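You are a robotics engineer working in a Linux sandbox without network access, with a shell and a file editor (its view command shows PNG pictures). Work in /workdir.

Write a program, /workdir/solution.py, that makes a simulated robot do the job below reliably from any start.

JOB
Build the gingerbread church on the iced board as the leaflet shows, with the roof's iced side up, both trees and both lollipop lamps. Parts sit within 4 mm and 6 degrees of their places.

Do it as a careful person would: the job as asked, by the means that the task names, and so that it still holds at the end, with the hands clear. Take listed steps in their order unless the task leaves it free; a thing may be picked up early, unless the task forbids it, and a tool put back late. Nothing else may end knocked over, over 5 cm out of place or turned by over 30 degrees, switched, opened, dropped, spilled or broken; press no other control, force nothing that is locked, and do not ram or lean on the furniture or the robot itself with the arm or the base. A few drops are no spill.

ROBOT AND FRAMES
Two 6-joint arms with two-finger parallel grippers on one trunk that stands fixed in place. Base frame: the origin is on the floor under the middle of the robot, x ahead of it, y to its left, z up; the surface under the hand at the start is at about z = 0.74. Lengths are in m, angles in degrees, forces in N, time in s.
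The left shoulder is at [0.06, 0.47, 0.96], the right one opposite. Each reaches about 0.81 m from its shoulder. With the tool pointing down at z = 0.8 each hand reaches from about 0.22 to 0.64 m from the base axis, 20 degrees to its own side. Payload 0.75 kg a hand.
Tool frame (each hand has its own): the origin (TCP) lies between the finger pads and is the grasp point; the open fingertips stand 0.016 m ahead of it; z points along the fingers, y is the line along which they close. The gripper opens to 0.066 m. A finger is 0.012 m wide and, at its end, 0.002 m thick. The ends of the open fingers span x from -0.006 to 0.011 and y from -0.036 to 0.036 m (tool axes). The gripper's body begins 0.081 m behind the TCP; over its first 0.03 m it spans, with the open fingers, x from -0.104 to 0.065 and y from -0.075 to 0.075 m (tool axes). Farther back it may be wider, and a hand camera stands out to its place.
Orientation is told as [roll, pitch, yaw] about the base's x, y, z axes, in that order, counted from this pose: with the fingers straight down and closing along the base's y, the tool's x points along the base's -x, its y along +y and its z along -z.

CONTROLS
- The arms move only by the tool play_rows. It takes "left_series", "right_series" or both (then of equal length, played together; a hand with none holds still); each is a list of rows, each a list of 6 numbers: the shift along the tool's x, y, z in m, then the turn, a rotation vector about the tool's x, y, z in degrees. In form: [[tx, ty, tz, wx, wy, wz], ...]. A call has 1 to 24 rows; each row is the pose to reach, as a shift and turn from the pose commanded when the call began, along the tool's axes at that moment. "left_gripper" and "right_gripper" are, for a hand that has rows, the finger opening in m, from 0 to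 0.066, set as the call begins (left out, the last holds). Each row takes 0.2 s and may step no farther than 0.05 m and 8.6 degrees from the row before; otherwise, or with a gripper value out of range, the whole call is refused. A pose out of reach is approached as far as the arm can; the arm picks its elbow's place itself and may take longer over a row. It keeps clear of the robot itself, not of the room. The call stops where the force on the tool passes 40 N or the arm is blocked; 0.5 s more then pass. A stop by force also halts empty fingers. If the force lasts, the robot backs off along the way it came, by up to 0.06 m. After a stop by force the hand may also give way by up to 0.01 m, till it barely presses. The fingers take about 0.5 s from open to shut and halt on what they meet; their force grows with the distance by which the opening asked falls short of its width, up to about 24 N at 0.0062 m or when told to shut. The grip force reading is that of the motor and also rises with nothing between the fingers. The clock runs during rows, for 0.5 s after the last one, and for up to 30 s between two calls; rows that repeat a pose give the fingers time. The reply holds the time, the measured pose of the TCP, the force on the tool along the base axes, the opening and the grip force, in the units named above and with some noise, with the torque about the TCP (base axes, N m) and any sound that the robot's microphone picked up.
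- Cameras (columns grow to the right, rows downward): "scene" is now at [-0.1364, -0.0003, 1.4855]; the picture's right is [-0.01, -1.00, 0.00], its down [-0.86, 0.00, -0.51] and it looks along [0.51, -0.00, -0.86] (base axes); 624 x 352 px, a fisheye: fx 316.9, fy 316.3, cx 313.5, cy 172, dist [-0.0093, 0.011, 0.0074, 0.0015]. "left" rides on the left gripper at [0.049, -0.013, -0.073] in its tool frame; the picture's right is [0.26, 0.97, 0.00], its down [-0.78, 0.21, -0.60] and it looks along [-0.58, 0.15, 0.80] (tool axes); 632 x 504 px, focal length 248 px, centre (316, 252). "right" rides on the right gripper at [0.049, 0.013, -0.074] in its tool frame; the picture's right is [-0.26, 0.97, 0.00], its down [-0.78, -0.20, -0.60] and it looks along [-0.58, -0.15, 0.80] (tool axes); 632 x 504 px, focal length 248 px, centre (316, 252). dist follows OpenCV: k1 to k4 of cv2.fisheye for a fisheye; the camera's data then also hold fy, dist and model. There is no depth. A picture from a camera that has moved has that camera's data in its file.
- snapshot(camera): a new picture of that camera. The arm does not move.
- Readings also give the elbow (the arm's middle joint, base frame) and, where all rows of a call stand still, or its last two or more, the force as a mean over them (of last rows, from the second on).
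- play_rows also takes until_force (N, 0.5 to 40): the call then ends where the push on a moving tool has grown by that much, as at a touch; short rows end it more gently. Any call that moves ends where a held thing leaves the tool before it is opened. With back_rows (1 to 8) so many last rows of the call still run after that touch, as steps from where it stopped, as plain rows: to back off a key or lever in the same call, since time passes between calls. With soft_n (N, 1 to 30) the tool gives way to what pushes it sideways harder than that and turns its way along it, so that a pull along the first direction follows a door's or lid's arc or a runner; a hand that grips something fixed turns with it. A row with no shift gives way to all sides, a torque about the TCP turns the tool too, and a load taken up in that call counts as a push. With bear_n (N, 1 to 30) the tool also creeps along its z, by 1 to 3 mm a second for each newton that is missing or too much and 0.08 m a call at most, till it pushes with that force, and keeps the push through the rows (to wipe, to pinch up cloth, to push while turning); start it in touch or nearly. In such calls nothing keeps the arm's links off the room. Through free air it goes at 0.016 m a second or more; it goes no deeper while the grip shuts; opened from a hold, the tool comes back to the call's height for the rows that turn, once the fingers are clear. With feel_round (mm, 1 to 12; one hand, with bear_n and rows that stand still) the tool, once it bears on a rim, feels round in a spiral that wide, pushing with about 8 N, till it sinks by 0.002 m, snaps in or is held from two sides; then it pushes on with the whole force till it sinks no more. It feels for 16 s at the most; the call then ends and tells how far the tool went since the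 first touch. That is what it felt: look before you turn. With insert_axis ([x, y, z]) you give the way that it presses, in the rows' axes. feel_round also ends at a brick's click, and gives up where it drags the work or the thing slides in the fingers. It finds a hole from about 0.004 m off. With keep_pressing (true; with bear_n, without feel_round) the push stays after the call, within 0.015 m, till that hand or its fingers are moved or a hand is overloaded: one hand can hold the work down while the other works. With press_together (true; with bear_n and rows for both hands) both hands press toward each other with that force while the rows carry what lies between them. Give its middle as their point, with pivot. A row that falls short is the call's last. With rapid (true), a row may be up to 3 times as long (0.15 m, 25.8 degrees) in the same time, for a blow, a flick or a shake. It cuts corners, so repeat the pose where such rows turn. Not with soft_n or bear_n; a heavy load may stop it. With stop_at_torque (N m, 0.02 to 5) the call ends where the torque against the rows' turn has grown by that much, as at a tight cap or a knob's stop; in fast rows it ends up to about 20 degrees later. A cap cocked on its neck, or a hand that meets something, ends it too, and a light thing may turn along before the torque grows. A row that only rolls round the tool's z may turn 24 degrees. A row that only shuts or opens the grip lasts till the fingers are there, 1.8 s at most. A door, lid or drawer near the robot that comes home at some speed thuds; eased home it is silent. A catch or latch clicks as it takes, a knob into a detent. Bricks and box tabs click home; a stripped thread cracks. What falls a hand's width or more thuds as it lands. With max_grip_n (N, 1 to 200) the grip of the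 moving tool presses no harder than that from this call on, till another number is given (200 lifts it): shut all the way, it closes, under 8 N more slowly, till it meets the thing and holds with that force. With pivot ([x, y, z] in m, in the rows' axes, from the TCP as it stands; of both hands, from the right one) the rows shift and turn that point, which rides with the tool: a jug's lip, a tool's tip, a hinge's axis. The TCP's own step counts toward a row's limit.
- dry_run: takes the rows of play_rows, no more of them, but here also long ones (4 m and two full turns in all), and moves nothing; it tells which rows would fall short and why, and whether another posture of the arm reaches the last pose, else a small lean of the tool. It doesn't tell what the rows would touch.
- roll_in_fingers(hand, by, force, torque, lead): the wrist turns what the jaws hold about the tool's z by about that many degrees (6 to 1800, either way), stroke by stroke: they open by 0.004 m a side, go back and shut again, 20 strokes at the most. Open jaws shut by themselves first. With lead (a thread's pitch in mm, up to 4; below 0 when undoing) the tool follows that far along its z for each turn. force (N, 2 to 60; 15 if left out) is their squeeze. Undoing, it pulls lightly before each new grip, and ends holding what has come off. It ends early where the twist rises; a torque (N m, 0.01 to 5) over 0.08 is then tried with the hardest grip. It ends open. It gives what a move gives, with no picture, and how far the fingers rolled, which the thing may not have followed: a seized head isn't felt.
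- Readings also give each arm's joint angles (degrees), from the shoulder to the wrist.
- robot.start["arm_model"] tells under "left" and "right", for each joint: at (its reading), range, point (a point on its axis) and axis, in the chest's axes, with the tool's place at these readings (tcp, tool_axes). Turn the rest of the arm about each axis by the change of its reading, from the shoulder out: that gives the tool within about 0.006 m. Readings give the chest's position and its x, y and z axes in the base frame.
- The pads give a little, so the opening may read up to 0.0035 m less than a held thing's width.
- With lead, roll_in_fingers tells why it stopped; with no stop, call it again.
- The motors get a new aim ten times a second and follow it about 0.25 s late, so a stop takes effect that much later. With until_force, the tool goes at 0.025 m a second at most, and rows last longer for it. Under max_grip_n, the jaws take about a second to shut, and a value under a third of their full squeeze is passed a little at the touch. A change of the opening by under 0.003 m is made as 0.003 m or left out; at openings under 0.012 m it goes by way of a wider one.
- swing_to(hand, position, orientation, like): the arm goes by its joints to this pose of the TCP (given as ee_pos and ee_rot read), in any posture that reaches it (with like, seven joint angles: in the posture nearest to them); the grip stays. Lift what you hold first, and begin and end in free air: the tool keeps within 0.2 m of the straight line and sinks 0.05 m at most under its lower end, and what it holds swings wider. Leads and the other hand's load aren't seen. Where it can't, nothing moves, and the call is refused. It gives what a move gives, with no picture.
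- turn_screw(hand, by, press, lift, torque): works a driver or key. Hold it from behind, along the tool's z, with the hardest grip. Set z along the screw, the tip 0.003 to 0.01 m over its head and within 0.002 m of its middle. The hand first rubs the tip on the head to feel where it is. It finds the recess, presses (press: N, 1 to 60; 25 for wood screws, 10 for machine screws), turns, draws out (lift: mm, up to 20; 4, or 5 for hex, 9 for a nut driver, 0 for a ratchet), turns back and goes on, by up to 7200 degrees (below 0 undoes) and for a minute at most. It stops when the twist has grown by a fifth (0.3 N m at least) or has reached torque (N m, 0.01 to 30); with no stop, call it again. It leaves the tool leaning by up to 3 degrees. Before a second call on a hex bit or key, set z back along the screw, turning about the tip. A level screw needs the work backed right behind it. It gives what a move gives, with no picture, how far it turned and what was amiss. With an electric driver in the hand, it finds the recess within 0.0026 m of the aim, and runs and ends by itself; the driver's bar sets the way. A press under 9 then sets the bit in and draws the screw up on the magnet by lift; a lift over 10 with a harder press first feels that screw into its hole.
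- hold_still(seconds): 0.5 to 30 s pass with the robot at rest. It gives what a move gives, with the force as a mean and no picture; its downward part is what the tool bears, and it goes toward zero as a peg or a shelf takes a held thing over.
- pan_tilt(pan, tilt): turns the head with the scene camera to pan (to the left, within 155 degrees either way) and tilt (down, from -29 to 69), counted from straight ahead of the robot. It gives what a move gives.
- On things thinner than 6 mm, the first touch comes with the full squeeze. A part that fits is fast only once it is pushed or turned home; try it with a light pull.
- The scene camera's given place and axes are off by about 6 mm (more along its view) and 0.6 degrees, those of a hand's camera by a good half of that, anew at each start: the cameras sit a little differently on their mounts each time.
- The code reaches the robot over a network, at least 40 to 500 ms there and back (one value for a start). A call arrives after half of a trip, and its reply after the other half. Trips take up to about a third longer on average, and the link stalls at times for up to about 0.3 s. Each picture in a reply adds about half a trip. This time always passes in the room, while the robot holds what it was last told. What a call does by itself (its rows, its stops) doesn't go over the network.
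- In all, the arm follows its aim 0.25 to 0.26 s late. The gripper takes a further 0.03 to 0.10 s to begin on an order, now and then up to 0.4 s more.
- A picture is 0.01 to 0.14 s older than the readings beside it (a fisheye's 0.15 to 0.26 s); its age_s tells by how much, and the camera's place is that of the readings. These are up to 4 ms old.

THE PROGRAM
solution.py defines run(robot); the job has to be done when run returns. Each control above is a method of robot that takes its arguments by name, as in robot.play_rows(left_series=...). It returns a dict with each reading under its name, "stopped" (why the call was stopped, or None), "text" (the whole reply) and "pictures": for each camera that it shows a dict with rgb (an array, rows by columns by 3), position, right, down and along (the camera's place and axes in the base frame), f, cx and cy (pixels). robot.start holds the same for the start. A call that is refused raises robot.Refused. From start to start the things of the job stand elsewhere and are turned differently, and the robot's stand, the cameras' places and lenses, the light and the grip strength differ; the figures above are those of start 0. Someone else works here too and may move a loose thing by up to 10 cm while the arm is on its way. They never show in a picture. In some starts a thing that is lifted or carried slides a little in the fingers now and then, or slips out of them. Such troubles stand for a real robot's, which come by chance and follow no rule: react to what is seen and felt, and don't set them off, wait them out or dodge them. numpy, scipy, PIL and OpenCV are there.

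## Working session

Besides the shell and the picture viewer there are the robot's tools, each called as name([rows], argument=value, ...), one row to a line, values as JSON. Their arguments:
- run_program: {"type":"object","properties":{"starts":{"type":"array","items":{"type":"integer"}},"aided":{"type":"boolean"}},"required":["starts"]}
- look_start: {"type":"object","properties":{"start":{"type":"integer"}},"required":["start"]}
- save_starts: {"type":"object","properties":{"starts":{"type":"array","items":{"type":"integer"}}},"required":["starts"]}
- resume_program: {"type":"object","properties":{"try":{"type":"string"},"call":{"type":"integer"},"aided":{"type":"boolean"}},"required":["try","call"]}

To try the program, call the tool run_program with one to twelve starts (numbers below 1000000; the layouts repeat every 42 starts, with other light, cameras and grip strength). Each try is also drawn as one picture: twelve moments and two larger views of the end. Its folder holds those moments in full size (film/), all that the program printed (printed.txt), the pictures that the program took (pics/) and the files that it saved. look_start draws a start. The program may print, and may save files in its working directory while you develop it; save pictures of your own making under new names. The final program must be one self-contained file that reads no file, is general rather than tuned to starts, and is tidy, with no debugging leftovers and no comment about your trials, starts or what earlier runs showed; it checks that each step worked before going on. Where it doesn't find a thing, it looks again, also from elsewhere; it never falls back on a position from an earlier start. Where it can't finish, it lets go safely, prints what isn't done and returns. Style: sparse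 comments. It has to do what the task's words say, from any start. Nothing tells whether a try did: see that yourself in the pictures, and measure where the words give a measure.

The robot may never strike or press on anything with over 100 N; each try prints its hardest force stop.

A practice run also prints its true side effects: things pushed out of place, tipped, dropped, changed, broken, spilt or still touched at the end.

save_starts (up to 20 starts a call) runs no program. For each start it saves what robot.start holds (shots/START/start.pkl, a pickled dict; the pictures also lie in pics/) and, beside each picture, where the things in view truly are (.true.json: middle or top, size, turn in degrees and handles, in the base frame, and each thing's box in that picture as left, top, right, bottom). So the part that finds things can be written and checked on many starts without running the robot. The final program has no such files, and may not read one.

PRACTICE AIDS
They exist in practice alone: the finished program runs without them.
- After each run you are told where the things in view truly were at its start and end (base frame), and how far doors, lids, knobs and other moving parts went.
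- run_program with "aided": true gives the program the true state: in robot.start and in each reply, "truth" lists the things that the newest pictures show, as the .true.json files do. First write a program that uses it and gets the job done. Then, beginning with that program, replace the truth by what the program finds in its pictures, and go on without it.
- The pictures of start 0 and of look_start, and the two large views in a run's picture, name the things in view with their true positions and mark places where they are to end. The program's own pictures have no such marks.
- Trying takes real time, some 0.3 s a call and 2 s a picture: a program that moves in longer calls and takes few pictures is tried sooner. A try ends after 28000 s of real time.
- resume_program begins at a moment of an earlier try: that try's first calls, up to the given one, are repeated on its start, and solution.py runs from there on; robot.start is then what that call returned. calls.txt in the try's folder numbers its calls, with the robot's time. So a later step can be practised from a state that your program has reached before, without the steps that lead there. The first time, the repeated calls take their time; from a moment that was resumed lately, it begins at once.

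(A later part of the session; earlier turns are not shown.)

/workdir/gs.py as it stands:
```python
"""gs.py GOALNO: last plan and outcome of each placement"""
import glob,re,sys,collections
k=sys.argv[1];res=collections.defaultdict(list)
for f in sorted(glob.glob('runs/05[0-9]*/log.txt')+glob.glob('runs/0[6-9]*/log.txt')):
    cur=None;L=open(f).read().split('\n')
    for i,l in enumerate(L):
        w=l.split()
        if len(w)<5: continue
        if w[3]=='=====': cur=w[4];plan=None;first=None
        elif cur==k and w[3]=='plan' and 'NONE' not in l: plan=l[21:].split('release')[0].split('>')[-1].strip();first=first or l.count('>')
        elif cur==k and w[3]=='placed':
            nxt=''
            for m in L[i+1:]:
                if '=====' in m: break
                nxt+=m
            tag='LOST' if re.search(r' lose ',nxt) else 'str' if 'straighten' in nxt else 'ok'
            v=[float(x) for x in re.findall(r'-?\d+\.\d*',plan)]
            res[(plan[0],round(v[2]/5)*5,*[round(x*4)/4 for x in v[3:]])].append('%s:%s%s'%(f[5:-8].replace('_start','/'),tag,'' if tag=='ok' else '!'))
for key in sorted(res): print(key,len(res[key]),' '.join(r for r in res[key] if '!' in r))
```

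```bash
cd /workdir && awk '$1>=40 && $1<=215' runs/066_start181/log.txt | cut -c1-4,16-200 | head -120
```

```text
  40 grip l 0 -> 17.2 16.9 N 
  41 line l off [  3.7   1.1  -0.6 mm   0.0  -0.1   0.5 deg] f [ 5.  -5.3 -4.3]  
  43 grip l 40 -> 40.0 0.0 N 
  44 line l off [ -0.4  -0.1   1.3 mm   0.0   0.1  -0.0 deg] f [-0.1 -0.3 -3.2]  
  45 look l bo0:70/282 letr1:71/85 nawa4:79/51 lo21:73/138 (4.8s)
  46 draw_board_near [393.62  33.76 749.34] -91.3 (21.1s)
  46 draw_board_near [393.62  33.76 749.34] -91.3 
  46 draw_board_near [393.62  33.76 749.34] -91.3 
  46 checkpoint 46
  46 ===== 0 gable
  46 plan l [ 2. -0. 97.] dir [ 0.26  0.   -0.97] release [  0.0   0.0   0.0 mm   0.0  -0.0  -0.0 deg] cost 0.4 (7.1s)
  48 look l letr1:67/197 nawa3:78/178 nawa4:75/142 ga5:76/191 ga6:81/272 
  49 grip l 22 -> 22.0 0.0 N 
  50 line l off [ -2.8   0.7  -3.0 mm   0.2   0.7   0.1 deg] f [-2.  -0.3  2. ]  
  51 line l off [  1.0   0.3  -0.7 mm  -0.0   0.3   0.1 deg] f [-5.9  1.9  0.1]  
  52 grip l 0 -> 3.7 16.3 N 
  52 take gable [ -1.6  -0.0   1.5 mm   0.0   0.2  -0.0 deg] (8.1s)
  53 line l off [  0.1  -1.0   0.3 mm  -0.0   0.0  -0.2 deg] f [ 3.7 -0.7 -2.7]  
  53 plan l [ 4. -0. 96.] dir [ 0.26  0.   -0.97] release [  0.0   0.0   0.0 mm   0.0  -0.0   0.0 deg] cost 0.0 
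  56 look l bo0:69/338 letr1:72/108 ritr2:75/135 nawa3:79/132 nawa4:79/156 ga5:70/162 caca9:70/20 lotowa10:76/263 (5.0s)
  59 look r bo0:67/221 ga5:80/286 lo21:78/22 
  59 uncertainty 0.76 
  59 measure_held gable in hand [  3.7  -0.1  95.6 mm  -0.3 165.0  -1.0 deg] true-est [-5.8 -1.3  1.3] tilt 0 yaw -2.0 (21.1s)
  60 line l off [ -0.6   1.1  -1.8 mm   0.3   0.2   0.1 deg] f [-2.1  2.8  1.2] part [ -1.4  -0.8   8.9 mm  -0.2   0.3   0.1 deg]
  61 look r bo0:65/158 ga5:74/265 lo21:77/21 
  62 line l off [ -0.4   0.6  -0.2 mm   0.1  -0.0   0.1 deg] f [ 1.  -0.2  1.3] part [ -0.1   0.0  10.5 mm   0.0   0.1   0.1 deg]
  63 sink part [  0.4   0.7   5.2 mm   0.2   0.1   0.1 deg] step 6.2 f [1.  0.6 2.2] 
  64 sink part [  0.0  -0.2   1.5 mm   0.1   0.2   0.2 deg] step 1.5 f [-0.3  2.   2.2] 
  65 sink part [  0.3  -0.5   0.2 mm  -0.0   0.3   0.1 deg] step 1.5 f [-1.3  2.3  1.6] 
  65 peck gable 8 through (7.2s)
  66 look r bo0:68/147 ga5:76/233 lo21:79/21 
  68 grip l 9.2 -> 9.5 0.0 N 
  69 grip l 15 -> 15.4 0.1 N 
  70 line l off [ -0.6  -0.5   0.9 mm  -0.0  -0.3  -0.2 deg] f [ 0.3 -0.4 -4. ]  
  71 look r bo0:67/145 ga5:77/247 lo21:79/20 
  72 look l bo0:67/265 nawa3:79/130 ga5:76/167 ropa7:74/29 caca9:65/48 lotowa10:78/64 lo21:77/26 
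  72 placed 0 gable [ -0.7  -0.3  -0.8 mm   0.6   0.0   0.4 deg] true-est [-5.6 -1.6  1.3] tilt 0 yaw -2.0
  75 checkpoint 75
  75 ===== 1 gable
  75 plan l [-49.  -0.  56.] dir [ 0.26  0.   -0.97] > r [ -1.  -0. 100.] dir [-0.97  0.   -0.26] release [  0.0   0.0   0.0 mm   0.0  -0.0 -180.0 deg] cost 13.9 
  77 look l letr1:66/157 nawa4:79/143 ga6:71/230 ropa7:86/47 ropa8:56/61 
  78 grip l 22 -> 22.0 0.0 N 
  79 line l off [ -0.0   0.7   0.8 mm  -0.0   0.1   0.2 deg] f [-4.1 -0.4  1.9]  
  80 line l off [  0.3  -0.1  -1.0 mm  -0.2   0.1   0.2 deg] f [-5.1  0.6  1.7]  
  81 grip l 0 -> 4.2 17.3 N 
  81 take gable [ -1.0   0.0   0.9 mm   0.0  -0.1  -0.0 deg] (6.0s)
  82 line l off [ -0.2  -1.0  -1.6 mm  -0.1   0.3  -0.2 deg] f [ 0.9 -0.1 -4.3]  
  82 plan l [-48.   0.  56.] dir [ 0.26  0.   -0.97] > r [ -1.  -0. 100.] dir [-0.97  0.   -0.26] release [  0.0   0.0   0.0 mm   0.0  -0.0 -180.0 deg] cost 13.1 
  86 look r bo0:67/464 ga5:76/228 ga6:78/229 
  86 uncertainty 1.22 
  86 measure_held gable in hand [-44.3   0.2  52.5 mm  -0.3 165.6  -0.4 deg] true-est [-5.7 -0.4  1. ] tilt 41 yaw -163.0 (6.3s)
  87 plan l [-44.   0.  53.] dir [ 0.25 -0.   -0.97] > r [ -1.  -0. 100.] dir [-0.97  0.   -0.26] release [  0.0   0.0   0.0 mm  -0.0   0.0 -180.0 deg] cost 13.1 
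  91 look r bo0:71/26 ga5:84/87 ga6:73/245 
  91 uncertainty 1.17 
  91 measure_held gable in hand [-47.4  -0.1  52.4 mm   0.8 164.5   0.9 deg] true-est [-4.9 -0.6  0.7] tilt 36 yaw -30.0 (8.3s)
  94 look r bo0:82/19 ga6:57/187 
  95 grip r 22 -> 22.0 0.0 N 
  96 line r off [ -0.7   0.1   0.8 mm   0.1  -0.3   0.1 deg] f [ 8.1 10.1  2.3]  
  97 line r off [  1.3   0.7  -0.6 mm   0.2  -0.0  -0.2 deg] f [1.2 1.3 2.1]  
  98 grip r 0 -> 3.5 16.6 N 
  98 take gable [  0.6   0.0  -0.0 mm  -0.0  -0.1  -0.0 deg] (12.1s)
 100 grip l 9.2 -> 9.0 0.2 N 
 101 grip l 22 -> 22.0 0.0 N 
 102 line l off [  0.4   0.9  -0.3 mm  -0.0   0.3   0.1 deg] f [ 0.9 -5.  -2.9]  
 104 plan r [-1. -0. 99.] dir [-0.97  0.   -0.26] release [  0.0   0.0   0.0 mm   0.0   0.0 180.0 deg] cost 0.0 
 108 look r ritr2:65/61 ga5:80/38 ga6:70/162 lotowa10:77/133 lotowa11:70/259 uptowa12:67/251 lotrha14:80/105 lotrha15:81/76 (4.9s)
 110 look l bo0:60/395 letr1:78/56 nawa3:83/53 ga5:76/242 ga6:77/214 lotowa10:76/415 lotrha14:82/71 lotrha15:81/54 (4.3s)
 110 uncertainty 0.87 
 110 measure_held gable in hand [ -1.9  -0.0 101.4 mm 141.7  -1.2 -111.0 deg] true-est [-6.1 -0.5  1.2] tilt 1 yaw 179.0 (16.1s)
 111 line r off [  0.4  -0.0   0.7 mm   0.1  -0.1   0.1 deg] f [-0.8 -3.7  3.1] part [ -0.4   0.3  12.0 mm   0.1   0.0   0.1 deg]
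 112 look l bo0:57/369 letr1:79/58 nawa3:83/53 ga5:76/240 ga6:73/232 lotowa10:76/418 lotrha14:81/81 lotrha15:81/61 
 113 line r off [  0.1  -0.4   0.6 mm   0.0   0.1   0.1 deg] f [-2.5 -4.4  3. ] part [  0.3  -0.2  12.0 mm  -0.0  -0.1   0.2 deg]
 114 sink part [  1.1  -0.5   4.4 mm  -0.2  -0.1   0.0 deg] step 7.0 f [-2.4 -3.3  2.2] 
 115 sink part [  1.6  -0.7   2.1 mm  -0.2  -0.2  -0.1 deg] step 1.5 f [-3.3 -5.7  4.3] 
 116 sink part [  1.1  -0.7   1.2 mm  -0.2   0.1   0.0 deg] step 1.5 f [-3.1 -3.9  2.2] 
 117 sink part [  0.9  -0.5  -0.9 mm  -0.2  -0.1   0.0 deg] step 1.5 f [-3.1 -5.2  2.9] 
 117 peck gable 8 through (7.3s)
 118 look l bo0:56/376 letr1:75/57 nawa3:83/55 ga5:78/245 ga6:73/194 lotowa10:76/414 lotrha14:82/103 lotrha15:81/78 
 120 grip r 9.2 -> 9.0 0.1 N 
 121 grip r 15 -> 15.0 0.0 N 
 122 line r off [  0.1  -0.4  -0.2 mm   0.1  -0.1  -0.1 deg] f [ 2.9  6.7 -4.4]  
 123 look l bo0:56/376 letr1:80/59 nawa3:83/53 ga5:77/242 ga6:78/284 lotowa10:76/422 lotrha14:82/112 lotrha15:80/78 
 124 look r ritr2:74/208 ga5:80/127 ga6:71/210 lotowa10:75/261 lotowa11:74/222 lotrha14:78/153 lotrha15:81/151 uptrha16:75/103 
 124 placed 1 gable [ -0.1  -0.6  -0.4 mm  -0.3   0.2   0.0 deg] true-est [-6.2 -1.4  1. ] tilt 0 yaw 179.0
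 127 checkpoint 127
 127 ===== 2 nave wall
 127 plan l [15. -0. 61.] dir [ 0.5  -0.   -0.87] release [  0.0   0.0   0.0 mm   0.0  -0.0   0.0 deg] cost 4.0 (5.0s)
 130 look l bo0:75/53 letr1:66/209 nawa3:76/223 nawa4:84/157 caca9:69/118 lo21:75/43 
 131 grip l 22 -> 21.6 0.1 N 
 132 line l off [ -1.6  -0.4  -1.4 mm  -0.0   0.5  -0.2 deg] f [-5.3  3.8  2.3]  
 133 line l off [ -2.2   1.4  -1.4 mm  -0.0   0.4  -0.1 deg] f [-4.8  3.9  1.4]  
 134 grip l 0 -> 4.4 16.6 N 
 134 take nave wall [ -0.9  -0.0   0.4 mm   0.0   0.1  -0.0 deg] (7.5s)
 135 line l off [ -1.9  -0.9  -2.4 mm  -0.2   0.2  -0.1 deg] f [ 0.8 -0.6 -4.2]  
 135 plan l [14.  0. 60.] dir [ 0.5  -0.   -0.87] release [  0.0   0.0   0.0 mm   0.0   0.0   0.0 deg] cost 2.2 
 139 look l bo0:66/120 ritr2:78/118 nawa3:79/102 ga6:75/183 lotowa10:82/39 lotrha14:81/99 ca19:66/169 
 142 look r bo0:61/325 ritr2:67/63 nawa3:82/237 ga5:78/265 ga6:78/187 lotowa10:74/235 lotowa11:87/22 ca19:81/146 lo21:76/100 
 142 uncertainty 0.73 
 142 measure_held nave wall in hand [ 15.7  -0.0  59.1 mm 173.8   0.9  45.7 deg] true-est [-5.3 -2.2  0. ] tilt 0 yaw -92.0 (11.6s)
 143 line l off [ -1.0   1.3  -4.2 mm   0.2   0.3  -0.2 deg] f [ 3.  -1.6  1.2] part [ -0.9  -1.0  74.5 mm  -0.2   0.2  -0.1 deg]
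 144 look r bo0:60/322 ritr2:64/64 nawa3:82/241 ga5:77/241 ga6:77/177 lotowa10:73/233 lotowa11:86/20 ca19:80/148 lo21:74/99 
 145 line l off [  2.6   3.1  -2.5 mm   0.3   0.1   0.5 deg] f [ 3.  -1.4  1.8] part [ -2.8   2.8  76.2 mm  -0.0   0.3   0.6 deg]
 146 line l off [ -1.2   1.2  -4.4 mm   0.3   0.2   0.2 deg] f [0.  0.4 0.8] part [  0.2  -2.1  74.3 mm  -0.2   0.3   0.2 deg]
 147 line l off [  0.5   1.6  -1.0 mm  -0.1   0.1   0.0 deg] f [ 1.2 -0.5  1.4] part [ -0.1   0.6  77.6 mm  -0.1  -0.1   0.1 deg]
 148 sink part [ -0.8   0.3  72.7 mm  -0.1  -0.1   0.1 deg] step 5.8 f [ 1.1 -2.2  2.1] 
 149 sink part [ -1.2  -0.4  68.7 mm  -0.3   0.1   0.0 deg] step 1.5 f [-1.6  2.7  2.1] 
 150 sink part [ -1.5  -0.5  68.4 mm  -0.3   0.2   0.0 deg] step 1.5 f [-2.1  2.   1.4] 
 151 sink part [ -1.0   0.9  68.1 mm  -0.1  -0.0   0.2 deg] step 1.5 f [ 1.5 -0.2  1.8] 
 152 sink part [ -1.7   0.2  62.8 mm  -0.4   0.3   0.2 deg] step 1.5 f [-6.6  6.7  0.6] 
 152 peck nave wall 76 through (11.9s)
 153 line l off [ -0.8   1.0  -2.1 mm   0.1  -0.0   0.2 deg] f [-3.5  3.2  1.1] part [ -0.7  -0.7  41.6 mm   0.1   0.1   0.2 deg]
 154 look r bo0:59/334 ritr2:68/70 nawa3:83/128 ga5:78/197 ga6:77/153 lotowa10:73/226 lotowa11:87/19 ca19:82/135 lo21:74/95 
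 155 line l off [ -0.5   2.7  -5.2 mm   0.7   0.5  -0.1 deg] f [-7.8  7.   1.1] part [ -2.9  -0.7  38.8 mm  -0.5   0.7  -0.1 deg]
 156 line l off [ -1.8   0.0  -0.7 mm   0.1  -0.3  -0.3 deg] f [-0.8  0.1  2.2] part [  1.3  -0.9  43.2 mm   0.3   0.1  -0.2 deg]
 157 line l off [  0.7   0.9   1.6 mm   0.1   0.0   0.1 deg] f [ 0.5 -0.6  1.6] part [ -0.3   1.7  45.4 mm   0.0   0.1   0.2 deg]
 158 line l off [ -1.3  -0.4  -0.2 mm   0.1  -0.2  -0.2 deg] f [-0.6  1.4  1.8] part [  1.1  -0.7  43.7 mm   0.2   0.1  -0.2 deg]
 159 line l off [ -0.4   1.1  -2.5 mm   0.5   0.3  -0.1 deg] f [-4.4  4.6  1.3] part [ -1.3   0.1  41.5 mm  -0.3   0.5  -0.1 deg]
 160 sink part [  0.4   2.3  39.7 mm   0.2  -0.0   0.1 deg] step 5.2 f [ 0.4 -1.5  3.2] 
 161 sink part [  0.5   2.6  39.5 mm   0.2  -0.0   0.0 deg] step 1.5 f [-1.4  0.1  4.1] 
 161 peck nave wall 41 CAUGHT (14.4s)
```

```bash
cd /workdir && ls && wc -l src/*.py && ls runs | tail -20 && python3 gs.py 12 | tail -40
```

```text
aa.py
an.py
bak
build.py
cal.py
carve.py
clr.py
dbg.py
dev.py
ed.py
errfit.py
exp.py
explore_lib.py
fake.py
fake2.py
fake3.py
fr.py
geo.py
geo_set.py
gf.py
gf2.py
gf3.py
gs.py
hb.py
hv.py
jv.py
lg.sh
mk.py
pics
pk.py
r2.py
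r3.py
r4.py
rect.py
rp.py
runs
sfm.py
sh.py
shots
sm.py
solution.py
src
st.py
start0
stat1.py
sv.py
t1.py
t2.py
t3.py
t4.py
t5.py
t6.py
te.py
tmp
tools.py
ve.py
x_guard.py
   286 src/a_base.py
   132 src/b_shapes.py
   167 src/c_edges.py
    66 src/d_kin.py
   236 src/e_world.py
   166 src/f_hand.py
   109 src/g_routes.py
   201 src/h_sight.py
   313 src/i_plan.py
   554 src/j_work.py
  2230 total
064_start162
064_start167
064_start52
064_start85
064_start90
064_start92
064_start96
065_start0
066_start172
066_start181
066_start183
066_start189
066_start190
066_start192
066_start193
066_start194
066_start197
066_start199
066_start201
066_start202
('l', 70, -0.5, -0.25, -0.75) 1 
('l', 70, 0.0, 0.0, -1.0) 1 
('l', 70, 0.5, -0.5, -0.75) 1 
('l', 75, -0.25, 0.5, -0.75) 1 
('l', 75, 0.5, -0.5, -0.75) 1 
('l', 75, 0.5, 0.5, -0.75) 1 
('l', 80, -0.75, -0.25, -0.75) 1 
('l', 80, 0.25, -0.25, -1.0) 1 
('l', 80, 0.5, -0.5, -0.75) 1 
('l', 80, 0.75, -0.25, -0.75) 1 
('r', 25, 0.75, -0.5, -0.25) 1 
('r', 70, -0.75, 0.25, -0.5) 1 
('r', 70, -0.5, 0.0, -0.75) 1 
('r', 70, -0.25, 0.75, -0.75) 1 
('r', 70, 0.75, 0.0, -0.5) 2 
('r', 75, -1.0, 0.25, -0.25) 1 
('r', 75, -0.75, -0.5, -0.5) 1 
('r', 75, -0.75, 0.0, -0.75) 1 
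('r', 75, -0.75, 0.25, -0.75) 1 
('r', 75, -0.75, 0.5, -0.5) 1 
('r', 75, -0.5, -0.5, -0.5) 1 
('r', 75, -0.5, 0.0, -1.0) 1 
('r', 75, -0.5, 0.5, -0.75) 1 
('r', 75, -0.25, -0.75, -0.5) 2 
('r', 75, -0.25, 0.75, -0.75) 1 
('r', 75, 0.0, -0.75, -0.75) 2 
('r', 75, 0.25, 0.75, -0.75) 2 
('r', 75, 0.5, -0.5, -0.75) 1 
('r', 75, 0.5, 0.25, -0.75) 1 064/142:LOST!
('r', 75, 0.75, 0.0, -0.75) 1 
('r', 75, 0.75, 0.25, -0.75) 1 
('r', 75, 1.0, 0.0, 0.0) 2 064/167:str!
('r', 75, 1.0, 0.25, -0.25) 1 
('r', 80, -0.5, -0.5, -0.75) 1 
('r', 80, -0.5, 0.25, -1.0) 1 
('r', 80, 0.25, 0.0, -1.0) 1 
('r', 80, 0.25, 0.25, -1.0) 1 
('r', 80, 0.75, 0.0, -0.5) 4 
```

```bash
cd /workdir && cat src/j_work.py
```

```text
# ---------------------------------------------------------------- the work

DOUBTFUL = 2


def squeeze(kind, width):
    """In N. A lamp's head and the spire dent, and plates crack when they are pressed edge to edge."""
    return {'lollipop': 3, 'spire': 5}.get(kind, 8 if width > 25 else 18)


class Builder(Planner):
    """Finds the parts, carries each to its place and checks it there."""

    def __init__(self, robot):
        super().__init__(robot)
        self.goals, self.confirmed, self.missing = leaflet(), None, set()

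    def find_from_above(self, body):
        for hand in self.hands:
            self.park(hand)
        for pan, tilt in ((0, 52), (0, 42), (25, 55), (-25, 55)):
            self.robot.pan_tilt(pan=pan, tilt=tilt)
            if self.find_big(self.picture('scene', self.head), body):
                return
        raise Failed('the %s was not found' % body.kind)

    def overview(self, hand, spot, bodies, error, distance=260):
        """A picture from high up, searched for the parts that are missing. Returns whether it fitted."""
        picture = self.watch(hand, spot, bodies, error, (distance - 20, distance + 20), elevations=(45, 88), room=28)
        for part in self.parts if picture else ():
            if not part.known or not part.parent and part.seen > 40 and part.fit < World.FAIR:
                self.hunt(part, picture, hand.camera)
        return bool(picture)

    def calibrate(self, hand, tray):
        """Looks at a tray and at the board from three sides each. Returns whether the pictures agree."""
        outward = 1 if hand.side == 'left' else -1
        error = np.eye(len(self.world.P))[np.r_[hand.joints.slot, hand.camera.slot]]
        error *= np.repeat([300, 100, 1 / MM], [6, 3, 3])[:, None]
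        tours = {tray: [(-50, 100, 30, 290), (-190, 30, 20, 260), (-190, 170, 20, 260)], self.board: [(0, 0, 0, 260)] * 3}
        for body, stops in tours.items():
            bodies = [b for b in self.things if body in (b, b.parent)]
            fitted = [self.overview(hand, apply(body.pose, np.array([x, outward * y, z]) * MM), bodies, error, distance)
                      for x, y, z, distance in stops]
            if sum(fitted) < 2:
                return False
        return True

    def survey(self):
        for hand in self.hands:
            self.anchor(hand, self.home(hand))
        for body in (*self.trays, self.board):
            self.find_from_above(body)
        self.leaflet_anchor = self.trays[0].pose
        for hand, tray in zip(self.hands, self.trays):
            saved = self.world.save()
            for _ in range(4):
                if self.calibrate(hand, tray):
                    break
                self.world.load(saved)
                for body in (tray, self.board):
                    self.find_from_above(body)
            else:
                raise Failed("the %s camera's pictures do not agree" % hand.side)
            self.park(hand)
        self.surveyed = True
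        for part in self.parts:
            if not part.known:
                part.local = self.trays[part.kind != 'lollipop'].pose @ shift(-210)

    def free_hand_near(self, spot):
        return min(self.hands, key=lambda hand: (bool(hand.held), norm(SHOULDER[hand.side] - spot)))

    def pose_error(self, body, against):
        error = self.error_rows(body, [against], moved(EYE, body.middle), [20, 20, 20])
        return error * (np.r_[norm(np.cross(body.pose[:3, 2], np.eye(3))), 1, 1, 1][:, None] if body.kind in BARRELS else 1)

    def confirm(self, body, views=3, tolerance=1.3):
        """Looks from a few sides; returns whether the body is where it is thought to be."""
        hand, fits, placed = self.free_hand_near(body.middle), [], body.parent is self.board
        self.park(self.other(hand))
        for _ in range(views):
            error = self.pose_error(body, self.board if placed else hand.camera)
            if self.watch(hand, body.middle, [body] + [self.board] * placed, error, suspects=[body]) and body.seen > 20:
                fits.append(body.fit)
                if body.fit > World.GOOD and self.uncertainty(error) < tolerance:
                    break
        body.strikes, self.confirmed = 0, body
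        if placed:
            return not fits or max(fits) > World.FAIR + 0.05
        return len(fits) > 0 and np.mean(fits[-2:]) > World.GOOD - 0.05

    def lose(self, part):
        self.world.attach(part, None, part.pose, spread(0, 0))
        part.known = False
        for goal in self.goals:
            goal.part = None if goal.part is part else goal.part

    def search(self, part):
        """Looks over the table, first where the part was last."""
        last = np.r_[part.middle[:2], TABLE]
        spots = [np.array([x, y, TABLE]) for x in (0.3, 0.45, 0.6) for y in np.arange(-0.5, 0.7, 0.16)]
        for spot in ([last, last] if last[0] > 0.1 else []) + sorted(spots, key=lambda spot: norm(spot - last)):
            hand = self.free_hand_near(spot)
            self.park(self.other(hand))
            self.overview(hand, spot, [self.board], np.zeros((1, len(self.world.P))), 240)
            if part.known and self.confirm(part):
                self.missing.discard(part)
                return
            part.known = False
        self.missing.add(part)
        raise Failed('the %s was not found' % part.kind)

    def draw_board_near(self):
        """Slides the board toward the robot by a lamp socket, so that both arms reach all of it."""
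        board, T = self.board, self.board.pose
        front = apply(T, board.shape.corners)[:, 0].min()
        way = min(T[0, 3] - 0.35, front - (self.leaflet_anchor[0, 3] - 0.28)) / MM

        def run_up(b):
            gaps = [b.shape.clearance(BOARD_SLAB.skin, inv(b.pose) @ shift(-d) @ T) for d in np.arange(0, max(way, 0) + 5, 5)]
            return next((5 * k - 5 for k, gap in enumerate(gaps) if gap < min(gaps[0] - 1, 5)), way)

        for part in self.parts:
            if part.known and not part.parent and run_up(part) < way - 25:
                self.put_aside(part, [(board.shape, shift(-way) @ T)])
        way = min(run_up(b) for b in self.things if b.known and not b.parent and b is not board)
        if way < 25:
            return
        G = np.array([shift(u, FRONT_V, 7) @ spin @ turn('y', tilt) @ DOWN @ shift(-3, 0, -12)
                      for u in LAMP_U for spin in SPINS for tilt in (-30, -15, 0, 15, 30)])
        stage = Stage(self.hands, T[None], norm(G[:, :3, 3]) / (40 * MM) + 8 * G[:, 2, 2], G, [34] * len(G), [34] * len(G), 0,
                      self.obstacles())
        best = stage.settle(np.array([reach_cost(hand, np.array([T @ G, shift(-way) @ T @ G])) for hand in self.hands]))
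        if best:
            hand = self.hands[best[0]]
            self.park(self.other(hand))
            self.close_on(hand, board, G[best[1]], 18)
            before = hand.tool.pose
            self.line(hand, shift(-way) @ before, 8)
            after = moved(board.pose, (hand.tool.pose - before)[:3, 3] * [1, 1, 0])
            self.world.attach(board, None, after, level(5, 2, 0.3, 0.5), moved(EYE, hand.tool.pose[:3, 3]))
            self.let_go(hand, 40)
            self.look(hand, [board])
            board.strikes = DOUBTFUL if board.fit < World.GOOD else 0
            self.park(hand)

    def clear_site(self):
        """Moves lamps away that would be hard to get at beside the finished church."""
        church = [(SHAPES[goal.kind], self.board.pose @ goal.at) for goal in self.goals[:-2]]
        for part in self.parts:
            if part.known and part.kind == 'lollipop':
                stages = [self.picking(part, *grasps(part.kind), 40, obstacles)
                          for obstacles in (self.obstacles([part]), self.obstacles(self.parts, extra=church))]
                now, later = (stage.costs[best] if (best := stage.settle(0)) else np.inf for stage in stages)
                if later > now + 3:
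                    self.put_aside(part, church, self.goals[-2])

    def pinch(self, hand, width):
        """Asks for a stick's very width until the fingers catch it; asked for less, they would crush it."""
        for _ in range(14):
            self.grip(hand, width + 0.1, 5, max_grip_n=200)
            if not hand.empty(width):
                return
            self.grip(hand, self.rng.uniform(9, 14), 3)

    def close_on(self, hand, body, G, width):
        before, around = body.pose @ G @ shift(z=-BACK_OFF), self.obstacles([body], [self.other(hand)])
        narrow = max((opened(body.kind, width, room) for room in (ROOM_TO_GRASP, 12, ROOM_TO_LET_GO)),
                     key=lambda w: w / 10 + around.clearance(gripper_skin(w), body.pose @ G, 4))
        obstacles = self.obstacles(arms=[self.other(hand)])
        free = [w for w in (Hand.WIDE, 45) if obstacles.clearance(hand.skin(hand.solve(before)[0], w)) > 10]
        self.go(hand, before, max(free + [narrow]))
        expected = body.middle
        self.look(hand, [body] * (self.other(hand).held is not body))
        least, self.confirmed = 0.12 if body is self.confirmed else World.FAIR, None
        if body.seen > 25 and body.fit < least or norm(body.middle - expected) > 6 * MM:
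            body.strikes = DOUBTFUL
            raise Failed('the %s is not where it was' % body.kind)
        self.grip(hand, narrow)
        for _ in range(3):
            self.line(hand, body.pose @ G @ shift(z=-22))
            self.line(hand, body.pose @ G, 6)
            if apart(hand.tool.pose, body.pose @ G)[0] < 3:
                break
        if width < Hand.THIN:
            self.pinch(hand, width)
        else:
            self.grip(hand, 0, 6, max_grip_n=squeeze(body.kind, width))
        if hand.empty(width) or hand.opening > width + 2:
            self.let_go(hand, narrow)
            self.world.loosen(body, spread(3, 4) if body in self.parts else level(3, 4))
            body.strikes = DOUBTFUL
            raise Failed('the fingers missed the ' + body.kind)

    def take(self, hand, part, G, width):
        self.close_on(hand, part, G, width)
        slid = expm(logm(inv(part.pose @ G) @ hand.tool.pose) * [0, 1, 0, 1, 0, 1])
        self.world.attach(part, hand.tool, hand.tool.pose @ inv(G @ slid), spread((1, 2, 1), (1, 0.3, 1)), hand.tool.pose)
        hand.held, hand.width = part, width

    def pick_up(self, part, lift):
        """Takes a part, wherever it is to go. Returns the hand, or None if neither can."""
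        G, widths, costs = grasps(part.kind)
        stage = self.picking(part, G, widths, costs + 0.5 * self.rng.random(len(costs)), lift, self.obstacles([part]))
        if not (best := stage.settle(0)):
            return None
        hand = self.hands[best[0]]
        self.park(self.other(hand))
        self.take(hand, part, inv(part.pose) @ stage.chosen[best] @ G[best[1]], widths[best[1]])
        return hand

    def put_aside(self, part, keep_clear=(), goal=None):
        """Lays a part on the open table and finds it there. Returns whether it could be picked up."""
        hand = self.holder(part)
        if not hand and self.confirm(part) and (hand := self.pick_up(part, 40)):
            self.line(hand, shift(z=40) @ hand.tool.pose, 7)
        if hand:
            self.set_down(hand, keep_clear, goal)
            self.search(part)
        return bool(hand)

    def let_go(self, hand, opening):
        self.follow(hand, [hand.q])  # An arm that still presses would spring aside.
        if hand.held:
            self.grip(hand, hand.width + 3.2, 4)  # Between close fingers it cannot start to topple.
        self.grip(hand, opening, 3)
        hand.held = None
        self.line(hand, hand.tool.pose @ shift(z=-BACK_OFF), 7)

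    def measure_held(self, hand, against, focus, tolerance, keep_clear=()):
        """Looks at the held part with the other hand until its pose is known well enough."""
        part, watcher = hand.held, self.other(hand)
        self.world.loosen(part, spread((0.5, 3, 0.5), (1.5, 0.1, 1.5)), hand.tool.pose)
        spin = 0 if part.kind in BARRELS else part.shape.radius / MM / 2
        error = self.error_rows(part, against, moved(part.pose, focus - part.pose[:3, 3]), [20, 20, spin])
        bodies, fits = [part] + [b for b in against if b.shape], []
        for _ in range(3):
            if self.watch(watcher, focus, bodies, error, suspects=bodies, extra=keep_clear) and part.seen > 25:
                fits.append(min(b.fit for b in bodies if b.seen > 25))
                if fits[-1] > World.FAIR and self.uncertainty(error) < tolerance:
                    return
        if fits and fits[-1] < World.FAIR and np.mean(fits) < World.FAIR + 0.07:
            raise Failed('things do not look as expected around the held ' + part.kind)

    def measure_over(self, goal, hand, T):
        """Measures the held part against what it is to stand on, leaving the way to the tool pose T free."""
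        self.look(hand, [self.board])
        way = [solid for K in (T, T @ shift(z=-BACK_OFF), shift(z=goal.hover) @ T)
               for solid in gripper(K, Hand.WIDE) + hand.arm(hand.solve(K)[0])]
        self.measure_held(hand, [g.part for g in goal.supports] or [self.board], hand.held.pose[:3, 3] - [0, 0, 10 * MM], 0.9, way)

    def carry(self, part, goal):
        """Brings the part above its place. Returns the hand and the pose, relative to the target, to let go at."""
        for k in range(8):
            if hand := self.holder(part):
                self.park(self.other(hand))
            holds, release, cost = self.plan(part, goal)
            awkward = not holds or part.kind == 'lollipop' and cost > 16 and not k
            if awkward and part.kind in BARRELS and self.put_aside(part, goal=goal):
                continue
            if not holds:
                raise Failed('no way to carry the ' + part.kind)
            if not hand:
                hand, G, width, _ = holds[0]
                self.park(self.other(hand))
                self.take(hand, part, G, width)
                self.line(hand, shift(z=40) @ hand.tool.pose, 7)
                continue
            planned, other = inv(part.local), self.other(hand)
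            if len(holds) > 1:
                _, G, width, at = holds[1]
                self.go(hand, at @ planned)
                self.measure_held(hand, [other.camera], part.middle, 1.5)
            else:
                T = self.board.pose @ goal.target() @ release @ planned
                self.go(hand, shift(z=goal.hover) @ T)
                self.measure_over(goal, hand, T)
            mm, degrees = apart(planned, inv(part.local))
            if mm > 4 or degrees > 7:
                continue
            if len(holds) == 1:
                return hand, release
            self.take(other, part, G, width)
            self.let_go(hand, opened(part.kind, hand.width, ROOM_TO_GRASP))
        raise Failed('the %s never came to lie well in a hand' % part.kind)

    def glance(self, goal, hand):
        """The other hand looks again, from where it is. Returns whether it clearly saw the held part."""
        self.world.loosen(hand.held, spread((0.1, 1, 0.1), (0.5, 0.03, 0.5)), hand.tool.pose)
        self.look(self.other(hand), [hand.held] + [g.part for g in goal.supports])
        return hand.held.seen > 40 and hand.held.fit > World.FAIR

    def peck(self, goal, hand, place, top, bottom):
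        """Lines the part up just above a tight passage and sinks, barely pressing. Returns whether it got through."""
        part = hand.held

        def height():
            return (part.pose - place(0))[2, 3] / MM

        bias = np.zeros(3)
        for k in range(8):
            above, low = (place(top + lift) @ inv(part.local) for lift in (10, 3))
            self.dip(hand, moved(above, bias), moved(low, bias), 4)
            bias += [0.4, 0.4, 0] * (low - hand.tool.pose)[:3, 3]
            if not k:
                self.glance(goal, hand)
            point = part.pose[:3, 3] + [0, 0, top * MM / 3]
            off = logm(moved(place(top + 3), -point) @ inv(moved(part.pose, -point)))
            if not top or norm(off * [15, 15, 30, 1 / MM, 1 / MM, 0]) < 0.6 + 0.13 * k:
                break
        else:
            return False
        lag = goal.lag * max(1, norm(hand.tool.pose[:2, 3] - SHOULDER[hand.side][:2]) / 0.48) ** 2
        level = (top + 3 + height()) / 2
        for aim in [*np.arange(top - 3.5, 0.5, -1.5), 0, -1.3, -2.5]:
            self.sink(hand, level - aim)
            level = aim
            if height() - aim > lag:
                return False
            if height() < (bottom - 4 if bottom else goal.low_enough):
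                break
        return True

    def seat(self, goal, hand, release):
        """Lowers the part into its place, measuring anew wherever it catches, and lets go."""
        part, aim = hand.held, np.zeros(2)

        def place(lift):
            return shift(*aim, lift) @ self.board.pose @ goal.target(lift) @ release

        def height():
            return (part.pose - place(0))[2, 3] / MM

        def rise(to):
            self.line(hand, shift(z=max(to - height(), 0)) @ hand.tool.pose, 4)

        def measure():
            self.world.loosen(self.board, level(0.1, 0.4))
            for support in goal.supports:
                self.world.loosen(support.part, spread(0.4, 0.3))
            self.measure_over(goal, hand, place(0) @ inv(part.local))
            return True

        def landed(check, within):
            return (height() < within + 1 and check()
                    and (apply(part.pose, part.shape.corners) - apply(place(0), part.shape.corners))[:, 2].max() < within * MM)

        try:
            for attempt in range(10):
                spiral = 0.45 * np.sqrt(max(attempt - 1, 0)) * np.array([np.cos(2.4 * attempt), np.sin(2.4 * attempt)])
                gates, aim = goal.ahead(height()), spiral if attempt else self.board.pose[:2, :2] @ goal.toward_place()
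                if attempt or height() < gates[0][0] + 7:
                    rise(gates[0][0] + 10)
                    measure()
                for gate in gates:
                    if not self.peck(goal, hand, place, *gate):
                        break
                within = min(2 + 0.4 * attempt, 3.4)
                if landed(lambda: self.glance(goal, hand), within) or landed(measure, within):
                    break
            else:
                raise Failed('the %s does not go in' % part.kind)
        except Failed:
            rise(goal.hover)
            raise
        if part.kind == 'lollipop':
            self.stand_up(goal, hand)
        self.leave(goal, hand)

    def stand_up(self, goal, hand):
        """Holds a lamp upright in the middle of its socket; let go any other way, it topples and wedges aslant."""
        part, height = hand.held, 3
        for k in range(6):
            plumb = expm(np.r_[np.cross(part.pose[:3, 2], [0, 0, 1]), 0, 0, 0]) @ part.pose
            plumb[:3, 3] = (self.board.pose @ goal.at)[:3, 3]
            if norm((plumb - part.pose)[:2, 3]) > 7 * MM:
                return
            try:
                self.dip(hand, *(shift(z=height + lift) @ plumb @ inv(part.local) for lift in (4.5, 0)), 1.7)
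            except Failed:
                return
            if k < 2:
                self.glance(goal, hand)
            off = logm(inv(shift(z=height) @ plumb) @ part.pose)
            if norm(off * [60, 60, 0, 1 / MM, 1 / MM, 0.6 / MM]) < 0.6 + 0.1 * k:
                break

    def leave(self, goal, hand):
        """Lets go of the part in its place and looks at what it and its supports do."""
        part, world, supports = hand.held, self.world, [g.part for g in goal.supports]
        world.attach(part, self.board, self.board.pose @ goal.target(), spread(goal.play, 0.8))
        goal.part = part
        self.let_go(hand, opened(part.kind, hand.width, ROOM_TO_LET_GO))
        world.loosen(self.board, level(0.1, 0.3))
        for support in supports:
            world.loosen(support, spread((1, 0.3, 0.3), 0.3))
        fits = []
        for looker in (self.other(hand), hand):
            self.look(looker, [part, *supports])
            fits += [part.fit] if part.seen > 25 else []
        if min(fits, default=0) < World.GOOD - 0.05:
            part.strikes = DOUBTFUL

    def buried(self, part):
        """Whether parts of later steps lie on it."""
        placed = [g.part for g in self.goals if g.part]
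        later = placed[placed.index(part) + 1:] if part in placed else []
        return max(self.world.overlap(part, shift(z=z) @ part.pose, later) for z in (4, 8, 12)) > 1.5

    def straighten(self, goal):
        """Has a close look at a part that seems to stand off, and if it does, puts it in anew."""
        part = goal.part
        goal.nudges -= 1
        self.world.loosen(part, spread(1.5, 1.5))
        release = goal.releases[0][0]
        if not self.confirm(part):
            self.lose(part)
        elif goal.crooked() and (hand := self.pick_up(part, release[2, 3] / MM + goal.gates[-1][0] + 10)):
            if part.kind == 'lollipop':
                with contextlib.suppress(Failed):
                    self.measure_over(goal, hand, hand.tool.pose)
                self.stand_up(goal, hand)
                self.leave(goal, hand)
            else:
                self.seat(goal, hand, release)

    def inspect(self):
        """Looks the finished church over once more, the parts that topple easily first."""
        goals = [goal for goal in self.goals if not self.buried(goal.part)]
        for goal in goals:
            self.world.loosen(goal.part, spread(goal.play, 0.5))
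        for goal in goals[::-1]:
            if self.uncertainty(self.pose_error(goal.part, self.board)) > 1.2 and not self.confirm(goal.part, 2, 1):
                goal.part.strikes = DOUBTFUL

    def tidy_up(self):
        """Parks the arms and has another look at all that is in doubt."""
        for hand in self.hands:
            if hand.held and hand.empty(hand.width):
                self.lose(hand.held)
                hand.held = None
        for hand in sorted(self.hands, key=lambda hand: bool(hand.held)):
            self.park(hand)
        for body in sorted(self.things, key=lambda body: -body.middle[2] if body in self.parts else -9):
            doubtful = body.known and body.strikes >= DOUBTFUL and not self.holder(body)
            if doubtful and not self.buried(body) and not self.confirm(body):
                if body in self.parts:
                    self.lose(body)
                elif body is self.board or any(part.parent is body for part in self.parts):
                    saved = self.world.save()
                    self.find_from_above(body)
                    if not self.confirm(body):
                        self.world.load(saved)
        for part in self.parts:
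            if not part.known and part not in self.missing:
                self.search(part)
        for goal in self.goals:
            if goal.part and (goal.part.parent is not self.board or goal.miss() > 3 and not self.buried(goal.part)):
                goal.part = None

    def install(self, goal):
        for hand in self.hands:
            if hand.held and hand.held.kind != goal.kind:
                self.put_aside(hand.held)
        spare = [p for p in self.parts if p.kind == goal.kind and p not in [g.part for g in self.goals]]
        spare.sort(key=lambda p: (not self.holder(p), not p.known, norm(p.middle - self.board.middle)))
        part = spare[0 if self.holder(spare[0]) else goal.setbacks // 2 % len(spare)]
        if not part.known:
            goal.setbacks += 2
            self.search(part)
            goal.setbacks -= 2
        elif not part.parent and not self.confirm(part):
            self.lose(part)
            raise Failed('the %s is not where it was' % part.kind)
        elif self.holder(part) and goal.setbacks == 4 and part.kind != 'roof panel':
            self.put_aside(part)
        self.seat(goal, *self.carry(part, goal))

    def build(self):
        self.survey()
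        for _ in range(3):
            with contextlib.suppress(Failed):
                self.tidy_up()
                self.draw_board_near()
                self.clear_site()
        inspected, goal = False, self.goals[0]
        while goal.setbacks < 7:
            try:
                self.tidy_up()
                busy = any(hand.held for hand in self.hands)
                askew = [g for g in self.goals if g.part and g.nudges and g.crooked() and not busy and not self.buried(g.part)]
                empty = [g for g in self.goals if not g.part]
                if askew or empty:
                    inspected, goal = False, (askew + empty)[0]
                    (self.straighten if askew else self.install)(goal)
                elif inspected:
                    return
                else:
                    self.inspect()
                    inspected = True
            except Failed as problem:
                goal.setbacks += 1
                print('Trying again:', problem)
        raise Failed('the %s could not be put in its place' % goal.kind)

    def set_down(self, hand, keep_clear=(), goal=None):
        """Lays what the hand holds on a spot of the table with room around it, ready to be taken to the goal."""
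        part, options = hand.held, []
        obstacles, things = self.obstacles([part], [self.other(hand)], keep_clear), Obstacles([*self.world.placed([part]), *keep_clear])
        skin = np.r_[gripper_skin(opened(part.kind, hand.width, ROOM_TO_GRASP)), placed_skin(part.shape.skin, part.local)]
        for k, (x, y, yaw, tilt, roll) in enumerate(self.rng.uniform((-220, -720, 0, 0, 0), (50, 300, 360, 80, 360), (2000, 5))):
            T = turn('z', yaw) @ (turn('y', tilt) @ DOWN @ turn('z', roll) if k % 2 else hand.tool.pose)
            T[:3, 3] += apply(self.leaflet_anchor, np.array([x, y, 0]) * MM) - apply(T @ part.local, part.shape.middle)
            T[2, 3] += TABLE + 3 * MM - (apply(T, skin[:, :3])[:, 2] - skin[:, 3]).min()
            cost = reach_cost(hand, np.array([T, shift(z=50) @ T, T @ shift(z=-BACK_OFF)]))
            if np.isfinite(cost):
                height, room = apply(T @ part.local, part.shape.middle)[2] / MM, things.clearance(part.shape.skin, T @ part.local, 70)
                options.append((cost + height / 2 - room / 10, T))
        free = (T for _, T in sorted(options, key=lambda option: option[0]) if obstacles.clearance(skin, T) > 2
                and all(things.clearance(hand.skin(q, loaded=False)) > 10 for q in hand.solve(np.array([T, T @ shift(z=-BACK_OFF)]))[0]))
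        spots = list(itertools.islice(free, 24))
        if goal:
            lying = functools.partial(types.SimpleNamespace, kind=part.kind, parent=None)
            spots.sort(key=lambda T: self.plan(lying(pose=resting(part.kind, T @ part.local)), goal)[2] + T[2, 3] / (3 * MM))
        for T in spots:
            if self.travel(hand, hand.solve(shift(z=50) @ T)[0]):
                self.line(hand, T, 5)
                break
        self.lose(part)
        self.let_go(hand, opened(part.kind, hand.width, ROOM_TO_GRASP))

    def finish(self):
        """Frees and parks the hands, and tells what is not done."""
        for hand in self.hands:
            with contextlib.suppress(Failed):
                if hand.held:
                    self.set_down(hand)
            with contextlib.suppress(Failed):
                self.park(hand)
        for goal in self.goals:
            if not goal.part or goal.miss() > 1:
                print('Not done: %s %s.' % (goal.kind, 'sits askew' if goal.part else 'is not in its place'))


def run(robot):
    builder = Builder(robot)
    try:
        builder.build()
    except Failed as problem:
        print('Giving up:', problem)
    builder.finish()
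```

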